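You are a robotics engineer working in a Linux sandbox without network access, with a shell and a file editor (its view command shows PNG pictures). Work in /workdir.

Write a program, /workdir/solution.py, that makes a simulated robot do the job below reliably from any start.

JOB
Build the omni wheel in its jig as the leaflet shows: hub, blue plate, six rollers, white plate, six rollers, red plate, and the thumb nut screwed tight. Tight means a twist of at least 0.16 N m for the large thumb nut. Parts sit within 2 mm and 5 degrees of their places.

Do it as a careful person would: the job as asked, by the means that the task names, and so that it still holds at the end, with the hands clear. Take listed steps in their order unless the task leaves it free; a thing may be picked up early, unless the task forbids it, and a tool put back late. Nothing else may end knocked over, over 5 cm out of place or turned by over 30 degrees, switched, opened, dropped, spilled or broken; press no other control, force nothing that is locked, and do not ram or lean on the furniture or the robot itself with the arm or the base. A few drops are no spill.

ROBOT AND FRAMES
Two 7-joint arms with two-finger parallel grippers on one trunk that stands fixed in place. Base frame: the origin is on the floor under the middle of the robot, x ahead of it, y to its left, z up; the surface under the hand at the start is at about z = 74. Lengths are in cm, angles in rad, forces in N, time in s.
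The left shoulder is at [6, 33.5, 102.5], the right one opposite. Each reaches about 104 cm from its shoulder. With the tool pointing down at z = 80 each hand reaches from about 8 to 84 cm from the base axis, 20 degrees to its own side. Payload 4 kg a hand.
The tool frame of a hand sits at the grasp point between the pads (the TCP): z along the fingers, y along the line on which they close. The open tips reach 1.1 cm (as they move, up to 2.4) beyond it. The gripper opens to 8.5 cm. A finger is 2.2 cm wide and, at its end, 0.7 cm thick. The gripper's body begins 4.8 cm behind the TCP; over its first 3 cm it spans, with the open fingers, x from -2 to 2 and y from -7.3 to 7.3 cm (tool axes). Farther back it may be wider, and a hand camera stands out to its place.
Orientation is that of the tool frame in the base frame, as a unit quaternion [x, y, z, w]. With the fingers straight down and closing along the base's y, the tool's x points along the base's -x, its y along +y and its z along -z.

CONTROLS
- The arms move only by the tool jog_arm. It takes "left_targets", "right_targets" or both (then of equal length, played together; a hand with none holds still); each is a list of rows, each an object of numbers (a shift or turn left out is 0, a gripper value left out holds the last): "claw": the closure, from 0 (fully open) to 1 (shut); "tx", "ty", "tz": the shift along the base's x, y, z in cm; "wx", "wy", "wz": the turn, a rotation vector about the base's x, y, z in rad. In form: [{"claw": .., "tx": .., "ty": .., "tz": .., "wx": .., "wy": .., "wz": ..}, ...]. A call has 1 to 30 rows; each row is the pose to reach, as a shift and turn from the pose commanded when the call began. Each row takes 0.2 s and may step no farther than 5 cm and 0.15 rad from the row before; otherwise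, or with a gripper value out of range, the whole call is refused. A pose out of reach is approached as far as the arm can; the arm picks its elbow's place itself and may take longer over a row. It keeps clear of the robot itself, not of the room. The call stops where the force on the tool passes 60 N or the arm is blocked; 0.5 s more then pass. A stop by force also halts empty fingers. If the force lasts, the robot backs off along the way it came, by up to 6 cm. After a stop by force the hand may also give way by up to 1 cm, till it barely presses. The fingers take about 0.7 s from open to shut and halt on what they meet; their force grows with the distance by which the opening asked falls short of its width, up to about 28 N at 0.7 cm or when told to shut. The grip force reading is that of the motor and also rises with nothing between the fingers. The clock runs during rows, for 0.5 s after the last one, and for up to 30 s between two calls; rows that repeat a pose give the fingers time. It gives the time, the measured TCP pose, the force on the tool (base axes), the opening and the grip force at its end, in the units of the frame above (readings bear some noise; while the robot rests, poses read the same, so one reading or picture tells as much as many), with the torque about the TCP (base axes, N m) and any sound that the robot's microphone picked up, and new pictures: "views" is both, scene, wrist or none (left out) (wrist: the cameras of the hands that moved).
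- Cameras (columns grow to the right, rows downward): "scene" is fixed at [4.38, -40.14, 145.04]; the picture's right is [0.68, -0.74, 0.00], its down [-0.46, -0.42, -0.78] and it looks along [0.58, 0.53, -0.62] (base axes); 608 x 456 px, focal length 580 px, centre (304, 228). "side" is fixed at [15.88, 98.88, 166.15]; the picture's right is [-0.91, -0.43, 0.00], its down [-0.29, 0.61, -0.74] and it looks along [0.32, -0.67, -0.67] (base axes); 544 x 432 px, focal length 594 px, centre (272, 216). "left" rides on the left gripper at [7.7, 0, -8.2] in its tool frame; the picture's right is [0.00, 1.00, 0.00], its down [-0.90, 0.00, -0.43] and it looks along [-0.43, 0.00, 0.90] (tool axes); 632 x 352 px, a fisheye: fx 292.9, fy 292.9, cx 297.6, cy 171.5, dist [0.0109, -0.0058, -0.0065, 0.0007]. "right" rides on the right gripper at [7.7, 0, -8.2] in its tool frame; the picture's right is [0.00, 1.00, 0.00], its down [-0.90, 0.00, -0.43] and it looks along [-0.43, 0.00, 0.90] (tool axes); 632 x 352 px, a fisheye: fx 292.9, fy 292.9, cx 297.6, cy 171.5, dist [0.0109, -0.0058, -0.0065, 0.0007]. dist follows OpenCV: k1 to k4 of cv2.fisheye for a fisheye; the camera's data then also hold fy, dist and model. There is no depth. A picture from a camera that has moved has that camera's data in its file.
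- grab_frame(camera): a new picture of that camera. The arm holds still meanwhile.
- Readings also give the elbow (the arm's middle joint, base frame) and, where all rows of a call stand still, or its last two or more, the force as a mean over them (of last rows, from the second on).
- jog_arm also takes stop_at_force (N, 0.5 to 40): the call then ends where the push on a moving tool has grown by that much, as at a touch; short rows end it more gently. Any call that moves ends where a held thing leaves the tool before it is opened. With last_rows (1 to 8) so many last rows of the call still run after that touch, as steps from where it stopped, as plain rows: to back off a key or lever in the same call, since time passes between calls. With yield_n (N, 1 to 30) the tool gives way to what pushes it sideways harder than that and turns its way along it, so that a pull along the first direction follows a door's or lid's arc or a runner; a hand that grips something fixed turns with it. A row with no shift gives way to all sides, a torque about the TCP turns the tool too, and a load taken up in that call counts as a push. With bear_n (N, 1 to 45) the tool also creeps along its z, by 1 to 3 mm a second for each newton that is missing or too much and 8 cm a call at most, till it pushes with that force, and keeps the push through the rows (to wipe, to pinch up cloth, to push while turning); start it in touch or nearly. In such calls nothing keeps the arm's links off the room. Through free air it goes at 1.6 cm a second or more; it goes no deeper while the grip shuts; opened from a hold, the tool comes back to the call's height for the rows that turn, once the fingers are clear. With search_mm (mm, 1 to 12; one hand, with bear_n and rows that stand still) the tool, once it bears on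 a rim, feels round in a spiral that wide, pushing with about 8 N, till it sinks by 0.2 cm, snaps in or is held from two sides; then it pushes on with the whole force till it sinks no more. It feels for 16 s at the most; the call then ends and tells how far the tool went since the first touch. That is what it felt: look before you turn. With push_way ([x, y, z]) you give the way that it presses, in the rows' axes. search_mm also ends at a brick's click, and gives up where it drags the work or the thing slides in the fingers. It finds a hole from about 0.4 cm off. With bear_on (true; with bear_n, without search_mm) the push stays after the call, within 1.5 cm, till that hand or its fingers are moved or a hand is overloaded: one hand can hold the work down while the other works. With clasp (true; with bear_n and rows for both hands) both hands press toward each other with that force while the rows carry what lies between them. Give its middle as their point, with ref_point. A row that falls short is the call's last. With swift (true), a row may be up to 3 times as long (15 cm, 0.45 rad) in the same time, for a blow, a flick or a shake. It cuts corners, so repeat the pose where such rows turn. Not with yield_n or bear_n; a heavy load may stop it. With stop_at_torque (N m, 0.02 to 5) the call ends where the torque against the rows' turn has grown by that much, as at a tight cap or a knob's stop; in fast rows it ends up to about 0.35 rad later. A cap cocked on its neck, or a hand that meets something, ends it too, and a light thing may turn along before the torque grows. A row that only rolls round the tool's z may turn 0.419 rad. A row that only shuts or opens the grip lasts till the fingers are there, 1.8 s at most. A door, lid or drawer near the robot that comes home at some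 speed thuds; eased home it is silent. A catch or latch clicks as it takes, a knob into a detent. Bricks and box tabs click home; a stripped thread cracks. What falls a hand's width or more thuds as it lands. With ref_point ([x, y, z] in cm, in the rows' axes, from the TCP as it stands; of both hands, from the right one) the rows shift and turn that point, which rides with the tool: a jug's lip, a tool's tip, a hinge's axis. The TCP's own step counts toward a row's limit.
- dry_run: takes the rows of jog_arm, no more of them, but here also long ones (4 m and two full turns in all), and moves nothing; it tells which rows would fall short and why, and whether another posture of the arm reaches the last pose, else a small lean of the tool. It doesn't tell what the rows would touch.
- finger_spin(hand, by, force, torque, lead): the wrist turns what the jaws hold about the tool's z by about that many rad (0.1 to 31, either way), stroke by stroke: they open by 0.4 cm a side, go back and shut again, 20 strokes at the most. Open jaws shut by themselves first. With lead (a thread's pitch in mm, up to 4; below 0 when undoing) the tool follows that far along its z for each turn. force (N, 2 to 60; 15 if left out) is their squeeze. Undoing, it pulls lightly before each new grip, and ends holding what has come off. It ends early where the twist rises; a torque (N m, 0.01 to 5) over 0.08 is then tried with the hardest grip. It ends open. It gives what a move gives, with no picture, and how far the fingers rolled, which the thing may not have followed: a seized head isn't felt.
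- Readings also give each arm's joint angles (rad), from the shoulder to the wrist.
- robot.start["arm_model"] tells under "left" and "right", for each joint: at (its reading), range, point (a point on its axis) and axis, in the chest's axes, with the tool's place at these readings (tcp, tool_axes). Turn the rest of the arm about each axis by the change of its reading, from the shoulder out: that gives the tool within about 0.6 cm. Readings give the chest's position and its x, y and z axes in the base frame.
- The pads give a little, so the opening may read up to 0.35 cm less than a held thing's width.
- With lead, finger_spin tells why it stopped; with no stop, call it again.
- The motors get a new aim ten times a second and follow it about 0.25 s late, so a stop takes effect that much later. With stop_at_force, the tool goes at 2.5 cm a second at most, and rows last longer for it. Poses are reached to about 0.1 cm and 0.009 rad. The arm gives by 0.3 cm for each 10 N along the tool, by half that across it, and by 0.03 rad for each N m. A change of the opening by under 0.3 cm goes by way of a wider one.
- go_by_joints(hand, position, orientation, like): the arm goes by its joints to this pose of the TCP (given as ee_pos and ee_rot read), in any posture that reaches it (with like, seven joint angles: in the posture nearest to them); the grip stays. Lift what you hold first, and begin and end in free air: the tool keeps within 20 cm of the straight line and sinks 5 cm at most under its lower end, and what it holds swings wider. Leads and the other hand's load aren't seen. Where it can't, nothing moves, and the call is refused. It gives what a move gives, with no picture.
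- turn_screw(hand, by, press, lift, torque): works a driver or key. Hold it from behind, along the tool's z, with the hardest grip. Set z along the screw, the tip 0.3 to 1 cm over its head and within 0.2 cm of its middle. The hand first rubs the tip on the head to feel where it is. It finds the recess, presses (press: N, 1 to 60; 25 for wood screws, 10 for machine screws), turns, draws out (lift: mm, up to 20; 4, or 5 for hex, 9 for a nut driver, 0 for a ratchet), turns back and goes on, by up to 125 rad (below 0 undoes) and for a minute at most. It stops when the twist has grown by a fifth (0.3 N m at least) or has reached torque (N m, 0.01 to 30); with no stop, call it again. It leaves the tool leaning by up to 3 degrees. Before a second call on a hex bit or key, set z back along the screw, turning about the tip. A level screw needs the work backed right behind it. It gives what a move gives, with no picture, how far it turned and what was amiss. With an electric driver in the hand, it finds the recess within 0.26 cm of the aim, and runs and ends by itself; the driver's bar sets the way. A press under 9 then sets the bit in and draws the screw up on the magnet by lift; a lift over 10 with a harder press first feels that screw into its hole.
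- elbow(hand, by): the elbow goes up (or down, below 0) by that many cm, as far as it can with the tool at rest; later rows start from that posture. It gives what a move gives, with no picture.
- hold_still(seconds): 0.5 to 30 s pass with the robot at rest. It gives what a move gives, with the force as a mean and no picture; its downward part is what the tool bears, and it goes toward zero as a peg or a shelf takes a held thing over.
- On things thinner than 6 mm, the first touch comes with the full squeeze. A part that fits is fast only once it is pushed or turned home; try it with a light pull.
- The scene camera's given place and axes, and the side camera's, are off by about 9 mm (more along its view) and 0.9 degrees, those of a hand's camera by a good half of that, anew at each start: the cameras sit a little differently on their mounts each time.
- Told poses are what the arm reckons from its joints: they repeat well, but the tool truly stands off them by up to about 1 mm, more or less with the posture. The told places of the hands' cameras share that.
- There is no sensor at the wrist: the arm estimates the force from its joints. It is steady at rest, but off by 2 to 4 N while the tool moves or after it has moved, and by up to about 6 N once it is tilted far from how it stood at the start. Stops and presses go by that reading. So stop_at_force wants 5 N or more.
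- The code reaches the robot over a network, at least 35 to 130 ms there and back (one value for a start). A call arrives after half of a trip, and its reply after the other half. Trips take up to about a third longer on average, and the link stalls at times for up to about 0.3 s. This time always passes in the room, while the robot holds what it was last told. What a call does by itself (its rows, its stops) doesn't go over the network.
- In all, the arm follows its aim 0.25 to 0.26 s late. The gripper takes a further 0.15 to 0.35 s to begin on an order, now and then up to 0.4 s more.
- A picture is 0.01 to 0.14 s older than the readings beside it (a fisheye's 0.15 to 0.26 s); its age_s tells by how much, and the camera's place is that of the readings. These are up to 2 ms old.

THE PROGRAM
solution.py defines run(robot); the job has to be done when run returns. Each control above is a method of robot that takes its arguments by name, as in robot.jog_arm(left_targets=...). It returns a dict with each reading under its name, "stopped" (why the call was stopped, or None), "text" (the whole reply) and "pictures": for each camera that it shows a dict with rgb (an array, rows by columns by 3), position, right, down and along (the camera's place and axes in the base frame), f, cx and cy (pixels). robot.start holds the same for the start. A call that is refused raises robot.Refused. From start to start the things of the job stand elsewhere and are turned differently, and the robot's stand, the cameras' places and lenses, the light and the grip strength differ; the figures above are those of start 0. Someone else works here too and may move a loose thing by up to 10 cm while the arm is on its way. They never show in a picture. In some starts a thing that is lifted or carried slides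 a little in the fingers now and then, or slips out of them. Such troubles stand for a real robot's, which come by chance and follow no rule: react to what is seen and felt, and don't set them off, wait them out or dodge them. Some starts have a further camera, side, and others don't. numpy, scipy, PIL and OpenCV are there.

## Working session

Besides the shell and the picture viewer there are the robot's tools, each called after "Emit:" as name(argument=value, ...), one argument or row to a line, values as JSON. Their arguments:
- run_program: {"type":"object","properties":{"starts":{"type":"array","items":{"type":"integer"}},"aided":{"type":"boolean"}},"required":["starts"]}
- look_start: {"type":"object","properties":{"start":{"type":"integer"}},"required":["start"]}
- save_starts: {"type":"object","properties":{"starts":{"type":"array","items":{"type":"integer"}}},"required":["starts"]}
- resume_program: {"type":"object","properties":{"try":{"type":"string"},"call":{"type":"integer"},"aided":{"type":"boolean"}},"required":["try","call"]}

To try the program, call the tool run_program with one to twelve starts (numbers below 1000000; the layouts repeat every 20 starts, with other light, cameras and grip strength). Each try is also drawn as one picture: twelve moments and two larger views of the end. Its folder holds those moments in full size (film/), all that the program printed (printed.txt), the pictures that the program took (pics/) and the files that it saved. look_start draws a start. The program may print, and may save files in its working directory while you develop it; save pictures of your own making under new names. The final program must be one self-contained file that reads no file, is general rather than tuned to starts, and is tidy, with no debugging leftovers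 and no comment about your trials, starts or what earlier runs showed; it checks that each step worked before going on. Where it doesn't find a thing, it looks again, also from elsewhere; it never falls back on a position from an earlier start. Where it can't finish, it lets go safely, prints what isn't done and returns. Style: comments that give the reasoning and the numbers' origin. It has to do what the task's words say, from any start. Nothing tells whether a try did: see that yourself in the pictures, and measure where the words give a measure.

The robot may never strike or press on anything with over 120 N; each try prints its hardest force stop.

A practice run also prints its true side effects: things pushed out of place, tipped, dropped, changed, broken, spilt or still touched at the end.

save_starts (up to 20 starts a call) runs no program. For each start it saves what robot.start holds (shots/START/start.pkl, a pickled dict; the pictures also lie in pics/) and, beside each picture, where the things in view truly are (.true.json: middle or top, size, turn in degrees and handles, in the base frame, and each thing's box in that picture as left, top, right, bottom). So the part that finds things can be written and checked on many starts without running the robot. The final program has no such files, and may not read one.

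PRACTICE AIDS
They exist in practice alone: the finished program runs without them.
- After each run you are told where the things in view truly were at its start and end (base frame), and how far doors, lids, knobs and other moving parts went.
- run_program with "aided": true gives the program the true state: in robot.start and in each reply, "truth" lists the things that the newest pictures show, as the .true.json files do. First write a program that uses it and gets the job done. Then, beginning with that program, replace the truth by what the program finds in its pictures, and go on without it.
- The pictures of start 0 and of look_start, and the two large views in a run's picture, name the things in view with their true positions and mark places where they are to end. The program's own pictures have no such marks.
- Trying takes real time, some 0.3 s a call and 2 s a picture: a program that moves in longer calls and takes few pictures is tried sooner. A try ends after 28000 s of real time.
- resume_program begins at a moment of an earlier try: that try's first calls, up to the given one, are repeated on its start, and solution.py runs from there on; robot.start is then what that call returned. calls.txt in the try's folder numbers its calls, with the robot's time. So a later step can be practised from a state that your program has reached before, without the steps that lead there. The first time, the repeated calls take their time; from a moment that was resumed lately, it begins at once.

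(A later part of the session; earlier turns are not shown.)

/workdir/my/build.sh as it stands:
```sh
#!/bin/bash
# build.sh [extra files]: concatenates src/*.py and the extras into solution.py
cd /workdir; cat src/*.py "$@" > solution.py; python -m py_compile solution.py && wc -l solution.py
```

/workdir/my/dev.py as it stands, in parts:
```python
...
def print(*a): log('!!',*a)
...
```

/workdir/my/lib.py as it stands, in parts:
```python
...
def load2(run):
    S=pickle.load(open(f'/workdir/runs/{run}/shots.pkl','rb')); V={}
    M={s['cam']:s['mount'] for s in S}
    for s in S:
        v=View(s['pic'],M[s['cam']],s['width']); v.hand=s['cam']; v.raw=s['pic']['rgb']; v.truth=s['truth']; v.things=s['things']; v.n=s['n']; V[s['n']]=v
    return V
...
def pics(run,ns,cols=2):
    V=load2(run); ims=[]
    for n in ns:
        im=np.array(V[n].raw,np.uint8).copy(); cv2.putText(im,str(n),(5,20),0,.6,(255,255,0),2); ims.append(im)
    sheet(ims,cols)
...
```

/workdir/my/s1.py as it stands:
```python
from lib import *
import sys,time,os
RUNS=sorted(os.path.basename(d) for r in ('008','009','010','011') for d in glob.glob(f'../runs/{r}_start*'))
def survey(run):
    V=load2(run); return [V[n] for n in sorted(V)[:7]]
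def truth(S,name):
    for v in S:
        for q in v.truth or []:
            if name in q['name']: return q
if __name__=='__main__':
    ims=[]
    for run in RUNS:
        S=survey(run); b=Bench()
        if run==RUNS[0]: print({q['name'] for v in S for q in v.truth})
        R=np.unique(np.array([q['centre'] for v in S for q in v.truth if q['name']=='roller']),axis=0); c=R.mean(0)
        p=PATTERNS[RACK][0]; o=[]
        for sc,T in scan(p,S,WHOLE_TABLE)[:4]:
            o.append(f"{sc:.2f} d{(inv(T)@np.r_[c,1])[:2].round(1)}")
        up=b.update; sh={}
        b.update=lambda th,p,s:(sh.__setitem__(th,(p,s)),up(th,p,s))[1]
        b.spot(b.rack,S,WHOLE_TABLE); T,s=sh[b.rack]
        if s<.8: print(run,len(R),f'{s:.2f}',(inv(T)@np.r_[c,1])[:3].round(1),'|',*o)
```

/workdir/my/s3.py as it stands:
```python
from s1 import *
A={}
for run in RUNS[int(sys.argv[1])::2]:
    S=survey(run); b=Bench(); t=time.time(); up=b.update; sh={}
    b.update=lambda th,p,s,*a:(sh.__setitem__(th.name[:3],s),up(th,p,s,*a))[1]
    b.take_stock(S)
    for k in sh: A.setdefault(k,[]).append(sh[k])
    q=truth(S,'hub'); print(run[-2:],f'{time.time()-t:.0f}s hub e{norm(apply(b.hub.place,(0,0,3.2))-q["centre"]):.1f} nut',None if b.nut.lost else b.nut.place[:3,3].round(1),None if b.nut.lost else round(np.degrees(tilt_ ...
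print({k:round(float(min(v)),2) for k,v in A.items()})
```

```bash
cd /workdir/my && sed -i "s/for r in ('008','009','010')/for r in ('008','009','010','011')/" s1.py && (python s3.py 0 > o0 2>&1 & python s3.py 1 > o1 2>&1; wait; cat o0 o1 | sed 's/ \+/ /g; s/hub //g; s/nut //g')
```

```text
t0 11s e0.1 [57.4 10.8 75.7] 0 0.95; 10 11s e0.2 [64.7 -1.3 75.4] 0 0.81; 12 11s e0.1 [73.5 32. 76.3] 0 0.79; 18 11s e0.0 [64.3 43.6 75.9] 44 0.75; t5 12s e0.2 [81.8 36.8 75.4] 0 0.84; t8 11s e0.1 [55.4 25.6 76.3] 0 0.99; 13 10s e0.1 [71.3 6. 75.4] 0 0.90; 16 12s e0.2 [73.1 -1.2 75.3] 0 0.87; 19 11s e0.1 [82.7 25.3 75.3] 0 0.80; t3 11s e0.1 [70.7 32.8 75.5] 0 0.82; t4 11s e0.2 [73.9 28. 75.3] 0 0.94; 23 12s e0.2 [70.8 33. 75.5] 0 0.82; 26 11s e0.2 [37.8 15.4 75.4] 0 0.94; 34 11s e0.2 [48.7 3.5 75.3] 0 0.93; 37 12s e0.0 [73.1 40.9 76.3] 0 0.89; 11 11s e0.1 None None 0.49; t2 11s e0.1 [91.4 19. 75.7] 0 0.58; 43 11s e0.1 [70.7 33. 75.5] 0 0.81; 46 9s e0.1 [37.9 15.4 75.3] 0 0.92; 54 8s e0.2 [48.8 3.5 75.3] 0 0.94; {'lea': 0.87, 'jig': 0.86, 'rac': 0.86, 'blu': 0.69, 'whi': 0.76, 'red': 0.7, 'tra': 0.83, 'thu': 0.49, 'hub': 0.66}
t1 12s e0.1 [69.7 38.6 75.3] 0 0.94; 11 11s e0.1 None None 0.49; 15 11s e0.1 [55.5 40.5 75.3] 0 0.92; t2 11s e0.1 [91.4 19. 75.7] 0 0.58; t7 11s e0.2 [62.9 40.2 76.2] 0 0.88; t9 11s e0.1 [68.6 41.2 76.3] 0 0.94; 14 10s e0.0 [48.8 3.4 75.3] 0 0.94; 17 11s e0.2 [72.9 40.7 76.4] 0 0.96; 22 11s e0.1 None None 0.47; 31 11s e0.2 [90.9 24.5 75.6] 0 0.52; t6 11s e0.1 [37.7 15.5 75.4] 0 0.91; 24 11s e0.1 [74. 28.1 75.3] 0 0.94; 33 11s e0.1 [71.2 6. 75.4] 0 0.92; 36 11s e0.2 [73.1 -1.2 75.3] 0 0.93; 39 11s e0.1 [82.9 25.3 75.3] 0 0.85; 12 11s e0.1 [73.5 32. 76.3] 0 0.79; 30 11s e0.1 [64.8 -1.3 75.3] 3 0.80; 44 11s e0.3 [73.9 28.2 75.4] 3 0.83; 53 9s e0.2 [71.2 6. 75.3]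 0 0.86; 56 9s e0.3 [72.9 -1.1 75.4] 0 0.96; {'lea': 0.87, 'jig': 0.87, 'rac': 0.84, 'blu': 0.71, 'whi': 0.76, 'red': 0.7, 'tra': 0.82, 'thu': 0.47, 'hub': 0.6}
```

```bash
cd /workdir && my/build.sh my/dev.py
```

```text
1819 solution.py
```

Emit:
run_program(
  starts=[60,61,62,65,66,67,68,69,75,77,78,79],
  aided=true,
)

```text
start 60: the program ran to its end; ended at 814 s after 406 calls; force stops 0; side effects: none; picture: runs/013_start60/film.png
truly, at the start (base frame, cm): hex hub middle [74.9, 35.9, 77.2], turned -11.0 degrees; lower plate middle [44.9, 26.3, 76.5], turned -83.0 degrees; roller middle [64.3, -25.9, 76.2], turned 157.0 degrees; roller middle [60.0, -24.1, 76.2], turned 157.0 degrees; roller middle [55.8, -22.2, 76.2], turned 157.0 degrees; roller middle [51.6, -20.4, 76.2], turned 157.0 degrees; roller middle [66.6, -20.4, 76.2], turned 157.0 degrees; roller middle [62.4, -18.5, 76.2], turned 157.0 degrees; middle plate middle [43.3, 39.8, 77.2], turned -83.0 degrees; roller middle [58.2, -16.7, 76.2], turned 157.0 degrees; roller middle [54.0, -14.9, 76.2], turned 157.0 degrees; roller middle [69.0, -14.9, 76.2], turned 157.0 degrees; roller middle [64.8, -13.0, 76.2], turned 157.0 degrees; roller middle [60.6, -11.2, 76.2], turned 157.0 degrees; roller middle [56.3, -9.4, 76.2], turned 157.0 degrees; upper plate middle [57.8, 27.8, 76.4], turned -83.0 degrees
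truly, at the end (base frame, cm): hex hub middle [54.5, 5.0, 77.7], turned -30.0 degrees; lower plate middle [54.5, 5.0, 76.3], turned -90.0 degrees; roller middle [50.0, 2.4, 76.5], turned -150.0 degrees; roller middle [59.0, 7.5, 76.5], turned -150.0 degrees; roller middle [58.9, 2.3, 76.5], turned 150.0 degrees; roller middle [50.0, 7.5, 76.5], turned 149.0 degrees; roller middle [54.5, 10.1, 76.5], turned -90.0 degrees; roller middle [54.4, -0.2, 76.5], turned 90.0 degrees; middle plate middle [54.5, 5.0, 78.0], turned -90.0 degrees; roller middle [49.3, 5.0, 78.9], turned 180.0 degrees; roller middle [59.6, 4.9, 78.9], turned 179.0 degrees; roller middle [57.0, 0.5, 78.9], turned 119.0 degrees; roller middle [51.9, 9.4, 78.9], turned 120.0 degrees; roller middle [57.1, 9.4, 78.9], turned -120.0 degrees; roller middle [51.9, 0.5, 78.9], turned -120.0 degrees; upper plate middle [54.5, 5.0, 79.6], turned -90.0 degrees

start 61: the program ran to its end; ended at 745 s after 351 calls; force stops 0; side effects: none; picture: runs/013_start61/film.png
truly, at the start (base frame, cm): hex hub middle [57.5, -0.3, 77.6], turned -144.0 degrees; lower plate middle [53.0, 12.6, 76.5], turned -91.0 degrees; roller middle [68.8, -31.5, 76.2], turned -170.0 degrees; roller middle [64.3, -32.3, 76.2], turned -170.0 degrees; roller middle [59.8, -33.1, 76.2], turned -170.0 degrees; roller middle [55.2, -33.9, 76.2], turned -170.0 degrees; roller middle [67.7, -25.6, 76.2], turned -170.0 degrees; roller middle [63.2, -26.4, 76.2], turned -170.0 degrees; middle plate middle [53.2, 26.2, 77.2], turned -91.0 degrees; roller middle [58.7, -27.2, 76.2], turned -170.0 degrees; roller middle [54.2, -28.0, 76.2], turned -170.0 degrees; roller middle [66.7, -19.7, 76.2], turned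 -170.0 degrees; roller middle [62.2, -20.5, 76.2], turned -170.0 degrees; roller middle [57.6, -21.3, 76.2], turned -170.0 degrees; roller middle [53.1, -22.1, 76.2], turned -170.0 degrees; upper plate middle [66.0, 12.5, 76.4], turned -91.0 degrees
truly, at the end (base frame, cm): hex hub middle [54.5, -5.0, 77.7], turned -150.0 degrees; lower plate middle [54.5, -5.0, 76.3], turned -90.0 degrees; roller middle [50.0, -7.6, 76.5], turned -150.0 degrees; roller middle [58.9, -2.4, 76.5], turned -150.0 degrees; roller middle [54.5, 0.1, 76.5], turned -90.0 degrees; roller middle [54.5, -10.2, 76.5], turned -90.0 degrees; roller middle [58.9, -7.6, 76.5], turned -30.0 degrees; roller middle [50.0, -2.5, 76.5], turned 150.0 degrees; middle plate middle [54.5, -5.0, 78.0], turned -150.0 degrees; roller middle [57.1, -0.6, 78.9], turned -120.0 degrees; roller middle [51.9, -9.5, 78.9], turned -120.0 degrees; roller middle [59.6, -5.0, 78.9], turned 180.0 degrees; roller middle [49.4, -5.0, 78.9], turned -180.0 degrees; roller middle [57.1, -9.5, 78.9], turned 120.0 degrees; roller middle [51.9, -0.6, 78.9], turned 120.0 degrees; upper plate middle [54.5, -5.0, 79.6], turned -90.0 degrees

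start 62: the program ran to its end; ended at 799 s after 389 calls; force stops 0; side effects: none; picture: runs/013_start62/film.png
truly, at the start (base frame, cm): hex hub middle [51.7, 11.2, 77.2], turned 146.0 degrees; lower plate middle [62.8, 17.7, 76.5], turned -90.0 degrees; roller middle [60.3, -29.0, 76.2], turned 145.0 degrees; roller middle [56.6, -26.4, 76.2], turned 145.0 degrees; roller middle [52.8, -23.7, 76.2], turned 145.0 degrees; roller middle [49.1, -21.1, 76.2], turned 145.0 degrees; roller middle [63.8, -24.2, 76.2], turned 145.0 degrees; roller middle [60.1, -21.5, 76.2], turned 145.0 degrees; middle plate middle [62.8, 31.3, 77.2], turned -90.0 degrees; roller middle [56.3, -18.8, 76.2], turned 145.0 degrees; roller middle [52.6, -16.2, 76.2], turned 145.0 degrees; roller middle [67.3, -19.3, 76.2], turned 145.0 degrees; roller middle [63.5, -16.6, 76.2], turned 145.0 degrees; roller middle [59.8, -13.9, 76.2], turned 145.0 degrees; roller middle [56.0, -11.3, 76.2], turned 145.0 degrees; upper plate middle [75.8, 17.7, 76.4], turned -90.0 degrees
truly, at the end (base frame, cm): hex hub middle [64.5, 0.0, 77.7], turned 150.0 degrees; lower plate middle [64.5, 0.0, 76.3], turned -90.0 degrees; roller middle [69.0, -2.5, 76.5], turned 150.0 degrees; roller middle [60.1, 2.6, 76.5], turned 150.0 degrees; roller middle [60.1, -2.5, 76.5], turned -150.0 degrees; roller middle [64.6, -5.1, 76.5], turned 91.0 degrees; roller middle [64.5, 5.2, 76.5], turned 90.0 degrees; roller middle [69.0, 2.6, 76.5], turned -150.0 degrees; middle plate middle [64.5, 0.0, 78.0], turned -90.0 degrees; roller middle [59.3, 0.0, 78.9], turned 0.0 degrees; roller middle [67.1, -4.4, 78.9], turned -60.0 degrees; roller middle [61.9, 4.5, 78.9], turned -60.0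 degrees; roller middle [62.0, -4.4, 78.9], turned 60.0 degrees; roller middle [67.1, 4.5, 78.9], turned -120.0 degrees; roller middle [69.7, 0.0, 78.9], turned 180.0 degrees; upper plate middle [64.5, 0.0, 79.6], turned -90.0 degrees

start 65: the program ran to its end; ended at 1063 s after 473 calls; force stops 0; side effects: none; picture: runs/013_start65/film.png
truly, at the start (base frame, cm): hex hub middle [70.0, 8.6, 77.2], turned 63.0 degrees; lower plate middle [49.8, 29.4, 76.5], turned -92.0 degrees; roller middle [61.2, -18.0, 76.2], turned -168.0 degrees; roller middle [56.7, -19.0, 76.2], turned -168.0 degrees; roller middle [52.2, -19.9, 76.2], turned -168.0 degrees; roller middle [47.7, -20.9, 76.2], turned -168.0 degrees; roller middle [59.9, -12.1, 76.2], turned -168.0 degrees; roller middle [55.4, -13.1, 76.2], turned -168.0 degrees; middle plate middle [50.1, 43.0, 77.2], turned -92.0 degrees; roller middle [50.9, -14.1, 76.2], turned -168.0 degrees; roller middle [46.4, -15.1, 76.2], turned -168.0 degrees; roller middle [58.6, -6.3, 76.2], turned -168.0 degrees; roller middle [54.1, -7.2, 76.2], turned -168.0 degrees; roller middle [49.6, -8.2, 76.2], turned -168.0 degrees; roller middle [45.1, -9.2, 76.2], turned -168.0 degrees; upper plate middle [62.8, 29.0, 76.4], turned -92.0 degrees
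truly, at the end (base frame, cm): hex hub middle [59.5, 10.0, 77.7], turned -30.0 degrees; lower plate middle [59.5, 10.0, 76.3], turned -90.0 degrees; roller middle [55.1, 7.4, 76.5], turned 30.0 degrees; roller middle [59.5, 4.8, 76.5], turned 90.0 degrees; roller middle [64.0, 7.4, 76.5], turned 150.0 degrees; roller middle [55.0, 12.6, 76.5], turned -30.0 degrees; roller middle [64.0, 12.6, 76.5], turned -151.0 degrees; roller middle [59.5, 15.2, 76.5], turned -90.0 degrees; middle plate middle [59.5, 10.0, 78.0], turned -150.0 degrees; roller middle [54.3, 10.0, 78.9], turned 179.0 degrees; roller middle [56.9, 5.5, 78.9], turned 60.0 degrees; roller middle [62.1, 5.5, 78.9], turned -60.0 degrees; roller middle [56.9, 14.5, 78.9], turned -60.0 degrees; roller middle [62.1, 14.5, 78.9], turned -120.0 degrees; roller middle [64.7, 10.0, 78.9], turned 180.0 degrees; upper plate middle [59.5, 10.0, 79.6], turned -90.0 degrees

start 66: the program ran to its end; ended at 766 s after 368 calls; force stops 0; side effects: none; picture: runs/013_start66/film.png
truly, at the start (base frame, cm): hex hub middle [69.0, 4.4, 77.2], turned 100.0 degrees; lower plate middle [59.0, 18.1, 76.5], turned -91.0 degrees; roller middle [57.9, -28.5, 76.2], turned 179.0 degrees; roller middle [53.3, -28.3, 76.2], turned 179.0 degrees; roller middle [48.7, -28.2, 76.2], turned 179.0 degrees; roller middle [44.1, -28.1, 76.2], turned 179.0 degrees; roller middle [58.0, -22.5, 76.2], turned 179.0 degrees; roller middle [53.4, -22.3, 76.2], turned 179.0 degrees; middle plate middle [59.3, 31.7, 77.2], turned -91.0 degrees; roller middle [48.8, -22.2, 76.2], turned 179.0 degrees; roller middle [44.2, -22.1, 76.2], turned 179.0 degrees; roller middle [58.2, -16.5, 76.2], turned 179.0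 degrees; roller middle [53.6, -16.3, 76.2], turned 179.0 degrees; roller middle [49.0, -16.2, 76.2], turned 179.0 degrees; roller middle [44.4, -16.1, 76.2], turned 179.0 degrees; upper plate middle [72.0, 17.8, 76.4], turned -91.0 degrees
truly, at the end (base frame, cm): hex hub middle [59.5, 0.0, 77.7], turned 90.0 degrees; lower plate middle [59.5, 0.0, 76.3], turned -90.0 degrees; roller middle [55.1, -2.6, 76.5], turned -150.0 degrees; roller middle [63.9, 2.6, 76.5], turned 30.0 degrees; roller middle [64.0, -2.5, 76.5], turned 151.0 degrees; roller middle [55.1, 2.6, 76.5], turned -30.0 degrees; roller middle [59.5, 5.2, 76.5], turned -90.0 degrees; roller middle [59.6, -5.1, 76.5], turned -90.0 degrees; middle plate middle [59.5, 0.0, 78.0], turned -90.0 degrees; roller middle [64.6, 0.1, 78.9], turned 0.0 degrees; roller middle [54.4, 0.0, 78.9], turned 0.0 degrees; roller middle [62.1, 4.5, 78.9], turned 60.0 degrees; roller middle [57.0, -4.4, 78.9], turned -120.0 degrees; roller middle [62.1, -4.4, 78.9], turned 120.0 degrees; roller middle [56.9, 4.5, 78.9], turned 120.0 degrees; upper plate middle [59.5, 0.0, 79.6], turned -90.0 degrees

start 67: the program ran to its end; ended at 770 s after 386 calls; force stops 0; side effects: none; picture: runs/013_start67/film.png
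truly, at the start (base frame, cm): hex hub middle [73.3, 46.8, 77.2], turned -26.0 degrees; lower plate middle [48.7, 25.1, 76.5], turned -73.0 degrees; roller middle [53.9, -23.2, 76.2], turned 156.0 degrees; roller middle [49.7, -21.4, 76.2], turned 156.0 degrees; roller middle [45.5, -19.5, 76.2], turned 156.0 degrees; roller middle [41.3, -17.6, 76.2], turned 156.0 degrees; roller middle [56.3, -17.7, 76.2], turned 156.0 degrees; roller middle [52.1, -15.9, 76.2], turned 156.0 degrees; middle plate middle [44.8, 38.2, 77.2], turned -73.0 degrees; roller middle [47.9, -14.0, 76.2], turned 156.0 degrees; roller middle [43.7, -12.2, 76.2], turned 156.0 degrees; roller middle [58.8, -12.3, 76.2], turned 156.0 degrees; roller middle [54.6, -10.4, 76.2], turned 156.0 degrees; roller middle [50.4, -8.5, 76.2], turned 156.0 degrees; roller middle [46.1, -6.7, 76.2], turned 156.0 degrees; upper plate middle [61.2, 28.9, 76.4], turned -73.0 degrees
truly, at the end (base frame, cm): hex hub middle [59.5, 5.0, 77.7], turned -90.0 degrees; lower plate middle [59.5, 5.0, 76.3], turned -90.0 degrees; roller middle [64.0, 2.4, 76.5], turned 149.0 degrees; roller middle [55.0, 2.5, 76.5], turned -150.0 degrees; roller middle [55.1, 7.6, 76.5], turned 151.0 degrees; roller middle [64.0, 7.6, 76.5], turned -150.0 degrees; roller middle [59.5, -0.2, 76.5], turned 90.0 degrees; roller middle [59.5, 10.1, 76.5], turned 90.0 degrees; middle plate middle [59.5, 5.0, 78.0], turned -90.0 degrees; roller middle [54.3, 5.0, 78.9], turned 180.0 degrees; roller middle [64.7, 5.0, 78.9], turned 179.0 degrees; roller middle [62.1, 0.5, 78.9], turned 120.0 degrees; roller middle [57.0, 9.5, 78.9], turned 120.0 degrees; roller middle [62.1, 9.5, 78.9], turned -120.0 degrees; roller middle [56.9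, 0.6, 78.9], turned -121.0 degrees; upper plate middle [59.5, 5.0, 79.6], turned -90.0 degrees

start 68: the program ran to its end; ended at 775 s after 363 calls; force stops 0; side effects: none; picture: runs/013_start68/film.png
truly, at the start (base frame, cm): hex hub middle [80.9, 24.6, 77.2], turned -71.0 degrees; lower plate middle [41.0, 11.2, 76.5], turned -86.0 degrees; roller middle [66.2, -33.4, 76.2], turned -164.0 degrees; roller middle [61.8, -34.6, 76.2], turned -164.0 degrees; roller middle [57.3, -35.9, 76.2], turned -164.0 degrees; roller middle [52.9, -37.1, 76.2], turned -164.0 degrees; roller middle [64.6, -27.6, 76.2], turned -164.0 degrees; roller middle [60.2, -28.8, 76.2], turned -164.0 degrees; middle plate middle [40.1, 24.8, 77.2], turned -86.0 degrees; roller middle [55.7, -30.1, 76.2], turned -164.0 degrees; roller middle [51.3, -31.3, 76.2], turned -164.0 degrees; roller middle [63.0, -21.8, 76.2], turned -164.0 degrees; roller middle [58.5, -23.1, 76.2], turned -164.0 degrees; roller middle [54.1, -24.3, 76.2], turned -164.0 degrees; roller middle [49.7, -25.5, 76.2], turned -164.0 degrees; upper plate middle [54.0, 12.0, 76.4], turned -86.0 degrees
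truly, at the end (base frame, cm): hex hub middle [54.5, -5.0, 77.7], turned -90.0 degrees; lower plate middle [54.5, -5.0, 76.3], turned -90.0 degrees; roller middle [59.0, -2.4, 76.5], turned -150.0 degrees; roller middle [50.1, -7.5, 76.5], turned -150.0 degrees; roller middle [54.5, 0.2, 76.5], turned 90.0 degrees; roller middle [54.5, -10.1, 76.5], turned -90.0 degrees; roller middle [58.9, -7.5, 76.5], turned -30.0 degrees; roller middle [50.0, -2.4, 76.5], turned 150.0 degrees; middle plate middle [54.5, -5.0, 78.0], turned -90.0 degrees; roller middle [57.0, -0.5, 78.9], turned -119.0 degrees; roller middle [52.0, -9.4, 78.9], turned -120.0 degrees; roller middle [59.6, -4.9, 78.9], turned -180.0 degrees; roller middle [49.4, -5.0, 78.9], turned 180.0 degrees; roller middle [57.1, -9.4, 78.9], turned 120.0 degrees; roller middle [51.9, -0.5, 78.9], turned 119.0 degrees; upper plate middle [54.5, -5.0, 79.6], turned -90.0 degrees

start 69: the program ran to its end; ended at 755 s after 360 calls; force stops 0; side effects: none; picture: runs/013_start69/film.png
truly, at the start (base frame, cm): hex hub middle [69.9, 7.8, 77.2], turned 58.0 degrees; lower plate middle [52.2, 22.7, 76.5], turned -91.0 degrees; roller middle [63.2, -21.6, 76.2], turned -167.0 degrees; roller middle [58.7, -22.7, 76.2], turned -167.0 degrees; roller middle [54.3, -23.7, 76.2], turned -167.0 degrees; roller middle [49.8, -24.7, 76.2], turned -167.0 degrees; roller middle [61.9, -15.8, 76.2], turned -167.0 degrees; roller middle [57.4, -16.8, 76.2], turned -167.0 degrees; middle plate middle [52.4, 36.3, 77.2], turned -91.0 degrees; roller middle [52.9, -17.8, 76.2], turned -167.0 degrees; roller middle [48.4, -18.9, 76.2], turned -167.0 degrees; roller middle [60.5, -9.9, 76.2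], turned -167.0 degrees; roller middle [56.1, -11.0, 76.2], turned -167.0 degrees; roller middle [51.6, -12.0, 76.2], turned -167.0 degrees; roller middle [47.1, -13.0, 76.2], turned -167.0 degrees; upper plate middle [65.2, 22.6, 76.4], turned -91.0 degrees
truly, at the end (base frame, cm): hex hub middle [59.5, 5.0, 77.7], turned 29.0 degrees; lower plate middle [59.5, 5.0, 76.3], turned -91.0 degrees; roller middle [64.0, 7.6, 76.5], turned -151.0 degrees; roller middle [55.0, 2.5, 76.5], turned -151.0 degrees; roller middle [59.6, 10.2, 76.5], turned -90.0 degrees; roller middle [59.4, -0.1, 76.5], turned -91.0 degrees; roller middle [63.9, 2.4, 76.5], turned -31.0 degrees; roller middle [55.1, 7.7, 76.5], turned 149.0 degrees; middle plate middle [59.5, 5.1, 78.0], turned -91.0 degrees; roller middle [62.1, 9.4, 78.9], turned -121.0 degrees; roller middle [64.7, 5.0, 78.9], turned 179.0 degrees; roller middle [54.4, 5.1, 78.9], turned 179.0 degrees; roller middle [56.9, 0.6, 78.9], turned -120.0 degrees; roller middle [62.0, 0.5, 78.9], turned 119.0 degrees; roller middle [57.0, 9.5, 78.9], turned 119.0 degrees; upper plate middle [59.5, 5.1, 79.6], turned -91.0 degrees

start 75: the program ran to its end; ended at 848 s after 408 calls; force stops 0; side effects: none; picture: runs/013_start75/film.png
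truly, at the start (base frame, cm): hex hub middle [40.4, -3.6, 77.2], turned -110.0 degrees; lower plate middle [54.5, 16.2, 76.5], turned -88.0 degrees; roller middle [63.3, -30.0, 76.2], turned -169.0 degrees; roller middle [58.8, -30.8, 76.2], turned -169.0 degrees; roller middle [54.3, -31.7, 76.2], turned -169.0 degrees; roller middle [49.7, -32.6, 76.2], turned -169.0 degrees; roller middle [62.2, -24.1, 76.2], turned -169.0 degrees; roller middle [57.6, -24.9, 76.2], turned -169.0 degrees; middle plate middle [53.9, 29.8, 77.2], turned -88.0 degrees; roller middle [53.1, -25.8, 76.2], turned -169.0 degrees; roller middle [48.6, -26.7, 76.2], turned -169.0 degrees; roller middle [61.0, -18.2, 76.2], turned -169.0 degrees; roller middle [56.5, -19.1, 76.2], turned -169.0 degrees; roller middle [52.0, -19.9, 76.2], turned -169.0 degrees; roller middle [47.5, -20.8, 76.2], turned -169.0 degrees; upper plate middle [67.5, 16.8, 76.4], turned -88.0 degrees
truly, at the end (base frame, cm): hex hub middle [54.5, 0.0, 77.7], turned -90.0 degrees; lower plate middle [54.5, 0.0, 76.3], turned -90.0 degrees; roller middle [58.9, 2.5, 76.5], turned -150.0 degrees; roller middle [50.0, -2.5, 76.5], turned -150.0 degrees; roller middle [54.5, 5.1, 76.5], turned 90.0 degrees; roller middle [54.4, -5.2, 76.5], turned -90.0 degrees; roller middle [58.9, -2.6, 76.5], turned -30.0 degrees; roller middle [50.0, 2.6, 76.5], turned -30.0 degrees; middle plate middle [54.5, 0.0, 78.0], turned -90.0 degrees; roller middle [57.0, 4.5, 78.9], turned 61.0 degrees; roller middle [51.9, -4.4, 78.9], turned -119.0 degrees; roller middle [59.6, 0.0, 78.9], turned 0.0 degrees; roller middle [49.3, 0.0, 78.9], turned -180.0 degrees; roller middle [51.9, 4.5, 78.9], turned -60.0 degrees; roller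 middle [57.0, -4.5, 78.9], turned -60.0 degrees; upper plate middle [54.5, 0.0, 79.6], turned -90.0 degrees

start 77: the program ran to its end; ended at 743 s after 348 calls; force stops 0; side effects: none; picture: runs/013_start77/film.png
truly, at the start (base frame, cm): hex hub middle [49.8, -1.5, 77.2], turned 100.0 degrees; lower plate middle [57.6, 21.9, 76.5], turned -88.0 degrees; roller middle [62.9, -33.6, 76.2], turned 144.0 degrees; roller middle [59.2, -30.9, 76.2], turned 144.0 degrees; roller middle [55.4, -28.2, 76.2], turned 144.0 degrees; roller middle [51.7, -25.5, 76.2], turned 144.0 degrees; roller middle [66.4, -28.8, 76.2], turned 144.0 degrees; roller middle [62.7, -26.0, 76.2], turned 144.0 degrees; middle plate middle [57.1, 35.5, 77.2], turned -88.0 degrees; roller middle [59.0, -23.3, 76.2], turned 144.0 degrees; roller middle [55.3, -20.6, 76.2], turned 144.0 degrees; roller middle [69.9, -23.9, 76.2], turned 144.0 degrees; roller middle [66.2, -21.2, 76.2], turned 144.0 degrees; roller middle [62.5, -18.5, 76.2], turned 144.0 degrees; roller middle [58.8, -15.8, 76.2], turned 144.0 degrees; upper plate middle [70.6, 22.4, 76.4], turned -88.0 degrees
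truly, at the end (base frame, cm): hex hub middle [59.5, 0.0, 77.7], turned 90.0 degrees; lower plate middle [59.5, 0.0, 76.3], turned -90.0 degrees; roller middle [64.0, -2.5, 76.5], turned 150.0 degrees; roller middle [55.1, 2.6, 76.5], turned 150.0 degrees; roller middle [55.1, -2.6, 76.5], turned -150.0 degrees; roller middle [64.0, 2.6, 76.5], turned -149.0 degrees; roller middle [59.5, -5.2, 76.5], turned 90.0 degrees; roller middle [59.5, 5.2, 76.5], turned -90.0 degrees; middle plate middle [59.5, 0.0, 78.0], turned -90.0 degrees; roller middle [54.4, 0.0, 78.9], turned -180.0 degrees; roller middle [64.7, 0.0, 78.9], turned 0.0 degrees; roller middle [62.1, -4.5, 78.9], turned 120.0 degrees; roller middle [57.0, 4.4, 78.9], turned 120.0 degrees; roller middle [62.1, 4.5, 78.9], turned -120.0 degrees; roller middle [57.0, -4.4, 78.9], turned -120.0 degrees; upper plate middle [59.5, 0.0, 79.6], turned -90.0 degrees

start 78: the program ran to its end; ended at 822 s after 390 calls; force stops 0; side effects: none; picture: runs/013_start78/film.png
truly, at the start (base frame, cm): hex hub middle [58.9, 6.6, 77.6], turned -142.0 degrees; lower plate middle [53.2, 20.6, 76.5], turned -65.0 degrees; roller middle [62.9, -31.3, 76.2], turned 166.0 degrees; roller middle [58.4, -30.1, 76.2], turned 166.0 degrees; roller middle [53.9, -29.0, 76.2], turned 166.0 degrees; roller middle [49.5, -27.9, 76.2], turned 166.0 degrees; roller middle [64.3, -25.4, 76.2], turned 166.0 degrees; roller middle [59.9, -24.3, 76.2], turned 166.0 degrees; middle plate middle [47.4, 32.9, 77.2], turned -65.0 degrees; roller middle [55.4, -23.2, 76.2], turned 166.0 degrees; roller middle [51.0, -22.0, 76.2], turned 166.0 degrees; roller middle [65.8, -19.6, 76.2], turned 166.0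 degrees; roller middle [61.4, -18.5, 76.2], turned 166.0 degrees; roller middle [56.9, -17.4, 76.2], turned 166.0 degrees; roller middle [52.4, -16.2, 76.2], turned 166.0 degrees; upper plate middle [65.0, 26.2, 76.4], turned -65.0 degrees
truly, at the end (base frame, cm): hex hub middle [59.5, 0.0, 77.7], turned -149.0 degrees; lower plate middle [59.5, 0.0, 76.3], turned -90.0 degrees; roller middle [55.1, -2.6, 76.5], turned -150.0 degrees; roller middle [64.0, 2.6, 76.5], turned 30.0 degrees; roller middle [64.0, -2.6, 76.5], turned 150.0 degrees; roller middle [55.1, 2.5, 76.5], turned -30.0 degrees; roller middle [59.5, 5.1, 76.5], turned -90.0 degrees; roller middle [59.6, -5.2, 76.5], turned 90.0 degrees; middle plate middle [59.5, 0.0, 78.0], turned -90.0 degrees; roller middle [64.7, 0.0, 78.9], turned 180.0 degrees; roller middle [54.4, 0.0, 78.9], turned -180.0 degrees; roller middle [62.1, 4.4, 78.9], turned -120.0 degrees; roller middle [62.1, -4.4, 78.9], turned 120.0 degrees; roller middle [57.0, -4.4, 78.9], turned -120.0 degrees; roller middle [56.9, 4.4, 78.9], turned -60.0 degrees; upper plate middle [59.5, 0.0, 79.6], turned -90.0 degrees

start 79: the program ran to its end; ended at 811 s after 401 calls; force stops 0; side effects: none; picture: runs/013_start79/film.png
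truly, at the start (base frame, cm): hex hub middle [69.2, -3.0, 77.2], turned 175.0 degrees; lower plate middle [57.8, 12.7, 76.5], turned -90.0 degrees; roller middle [65.8, -35.2, 76.2], turned 174.0 degrees; roller middle [61.2, -34.8, 76.2], turned 174.0 degrees; roller middle [56.7, -34.3, 76.2], turned 174.0 degrees; roller middle [52.1, -33.9, 76.2], turned 174.0 degrees; roller middle [66.4, -29.3, 76.2], turned 174.0 degrees; roller middle [61.8, -28.8, 76.2], turned 174.0 degrees; middle plate middle [57.8, 26.3, 77.2], turned -90.0 degrees; roller middle [57.2, -28.4, 76.2], turned 174.0 degrees; roller middle [52.7, -27.9, 76.2], turned 174.0 degrees; roller middle [67.0, -23.3, 76.2], turned 174.0 degrees; roller middle [62.4, -22.8, 76.2], turned 174.0 degrees; roller middle [57.8, -22.4, 76.2], turned 174.0 degrees; roller middle [53.3, -21.9, 76.2], turned 174.0 degrees; upper plate middle [70.8, 12.7, 76.4], turned -90.0 degrees
truly, at the end (base frame, cm): hex hub middle [59.5, -5.0, 77.7], turned 150.0 degrees; lower plate middle [59.5, -5.0, 76.3], turned -91.0 degrees; roller middle [64.0, -2.4, 76.5], turned -151.0 degrees; roller middle [55.0, -7.5, 76.5], turned -151.0 degrees; roller middle [63.9, -7.6, 76.5], turned 149.0 degrees; roller middle [55.1, -2.3, 76.5], turned 149.0 degrees; roller middle [59.6, 0.2, 76.5], turned -91.0 degrees; roller middle [59.4, -10.2, 76.5], turned 89.0 degrees; middle plate middle [59.5, -5.0, 78.0], turned -91.0 degrees; roller middle [64.6, -5.0, 78.9], turned 180.0 degrees; roller middle [54.4, -4.9, 78.9], turned 179.0 degrees; roller middle [62.1, -0.6, 78.9], turned -120.0 degrees; roller middle [56.9, -9.4, 78.9], turned -121.0 degrees; roller middle [62.0, -9.4, 78.9], turned 119.0 degrees; roller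 middle [57.0, -0.5, 78.9], turned 119.0 degrees; upper plate middle [59.5, -5.0, 79.6], turned -91.0 degrees
```

```bash
cd /workdir/my && python st.py 013; grep -h undo ../runs/013_start*/log.txt
```

```text
60: 305>red:stopped in r | OK
61: OK
62: 200ins-rol | 213ins-rol | OK
65: 25held:hub0.24 | 27held:hub0.34 | 35>hub:the left too | 39!hub: it does not show in its seat | 45spot:hub+0.62 | 62spot:hub-0.00 | 62spot:hub+0.64 | 81spot:hub-0.30 | 81spot:hub+0.57 | 114>hub:the left too | OK
66: 33>hub:the left too | OK
67: OK
68: OK
69: 31>hub:the left too | OK
75: 294!red plate: the grip missed | 300spot:red+0.74 | OK
77: OK
78: 35>hub:the left too | OK
79: 260ins-rol | OK
base blu 0.34/0.47/0.90; base hub 0.83/0.94/0.99; base red 0.23/0.28/0.47; base rol 0.88/0.97/1.00; base thu 0.91/0.93/0.94; base whi 0.22/0.27/0.30; check blu 0.95/0.96/0.97; check hub 0.64/0.77/0.81; check red 0.74/0.92/0.95; check rol 0.60/0.85/0.97; check thu 0.87/0.90/0.96; check tig 0.68/0.84/0.95; check whi 0.94/0.98/0.99; held blu 0.89/0.96/0.97; held hub 0.24/0.64/0.71; held red 0.89/0.94/0.97; held rol 0.69/0.86/1.00; held thu 0.71/0.78/0.85; held whi 0.93/0.95/0.98; ins blu -0.00/0.35/1.50; ins hub -1.40/0.90/1.80; ins red -0.30/0.45/1.80; ins rol 6.20/8.80/11.30; ins thu -1.70/-1.35/-0.90; ins whi 0.10/0.55/1.50; refine blu 0.96/0.98/0.99; refine hub 0.73/0.81/0.83; refine red 0.96/0.98/0.99; refine rol 0.60/0.81/0.95; refine thu 0.68/0.87/0.98; refine whi 0.98/0.99/1.00
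[395] undo [ 0.12  0.25  0.18  0.18  0.06  0.03  0.04 -0.01  0.01 -0.01]
[340] undo [ 0.09  0.19  0.21  0.19  0.17  0.07 -0.   -0.01 -0.    0.  ]
[378] undo [ 0.1   0.24  0.2   0.13  0.03 -0.02  0.04  0.01 -0.01  0.01]
[462] undo [-0.    0.14  0.23  0.11  0.14  0.   -0.05 -0.11 -0.04  0.04]
[357] undo [ 0.03  0.15  0.19  0.29  0.26  0.2   0.13  0.03  0.   -0.  ]
[375] undo [-0.09  0.04  0.18  0.24  0.09  0.17  0.02 -0.05 -0.04  0.04]
[352] undo [-0.07  0.17  0.14  0.19  0.25  0.12  0.17  0.12  0.07 -0.07]
[355] undo [-0.01  0.24  0.21  0.16  0.2   0.1   0.07  0.03  0.03 -0.03]
[397] undo [ 0.    0.18  0.23  0.15  0.03 -0.   -0.04 -0.06  0.02 -0.02]
[343] undo [ 0.27  0.36  0.25  0.18  0.21  0.21  0.17  0.08 -0.    0.01]
[379] undo [ 0.09  0.33  0.32  0.21  0.12  0.09  0.09  0.03 -0.02  0.02]
[396] undo [ 0.13  0.28  0.29  0.11  0.02  0.01 -0.05 -0.04  0.   -0.01]
```

```bash
cd /workdir/my && sed -n '11,/blue plate.\]/p' ../runs/013_start65/log.txt | grep -v "spot [lrbwt]\|settle\|==\|survey" | cut -c1-150; python -c "
from lib import *
V=load2('013_start65'); print([n for n in V if n<120]); pics('013_start65',[21,25,39,41,43,45],2)"
```

```text
[21] refine hub 0.73 (69.94,8.41,74.14) y60.2 t0.5 err(-1,-2,1) tt0
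[21] grip left lean0 roll0.9 hold(-0.00,-0.00,4.97)
[23] width 1.92
[25] held 0.24 (0.0,0.0,0.0) (0.0,0.0,0.0) err(-15,1,19) tt39 base 0.88
[27] held 0.34 (0.0,0.0,0.0) (0.0,0.0,0.0) err(-18,0,15) tt52 base 0.93
[35]    > jog_arm the left tool went since the first touch: [-0.12, -0.06, -0.83] stopped in row 3 (left hand): it sank and bears again, or is held fr
[36] insert True (0.1,-1.2,-1.4) lean0
[39] !! hub: it does not show in its seat
[45] spot_fallen hub True 0.62 (64.13,9.33,77.30) y93.5 t103.3 err(1,-1,-0) tt104
[62] spot hub False 0.00 (78.19,-2.59,75.14) y-31.9 t97.2 err(176,-91,-19) tt104
[62] spot_fallen hub True 0.64 (64.08,9.29,77.34) y173.0 t102.5 err(1,-2,0) tt104
[81] spot hub False 0.30 (76.84,1.49,76.41) y62.2 t101.1 err(165,-113,-8) tt104
[81] spot_fallen hub True 0.57 (42.59,44.62,75.11) y-69.4 t75.2 err(-152,349,-7) tt104
[81] check hub False 0.64 (45.6,-6.6,28.2)mm(-4.4,-102.5,-2.6) err(-14,2,11) tt104 twist0.0
[87] refine hub 0.82 (64.02,9.34,77.46) y174.5 t103.9 err(0,-1,1) tt104
[87] grip right lean50 roll2.3 hold(-2.03,-0.00,4.22)
[89] width 2.20
[91]    > jog_arm stopped in row 14 (right hand): FORCE
[93] aside (49.27,7.23,80.34) y-30.1 t54.2
[98] refine hub 0.77 (44.41,9.91,74.11) y-151.8 t0.2 err(0,-2,1) tt0
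[102] refine hub 0.82 (44.41,9.90,74.09) y-152.0 t0.4 err(0,-2,1) tt0
[102] grip left lean0 roll1.6 hold(-0.00,-0.00,4.97)
[104] width 1.92
[106] held 0.66 (-0.8,0.1,0.7) (0.0,0.6,0.0) err(0,-1,-0) tt0 base 0.85
[114]    > jog_arm the left tool went since the first touch: [-0.02, 0.02, -0.68] stopped in row 3 (left hand): it sank and bears again, or is held fr
[115] insert True (-0.8,-0.1,0.9) lean1
[118] check hub True 0.76 (-0.2,-1.6,1.6)mm(-0.8,0.5,-0.1) err(1,-0,-1) tt0 twist0.0
[4, 6, 8, 11, 13, 15, 17, 19, 21, 25, 27, 39, 41, 43, 45, 49, 51, 53, 56, 58, 60, 62, 66, 68, 70, 75, 77, 79, 81, 85, 87, 96, 98, 100, 102, 106, 118]
```

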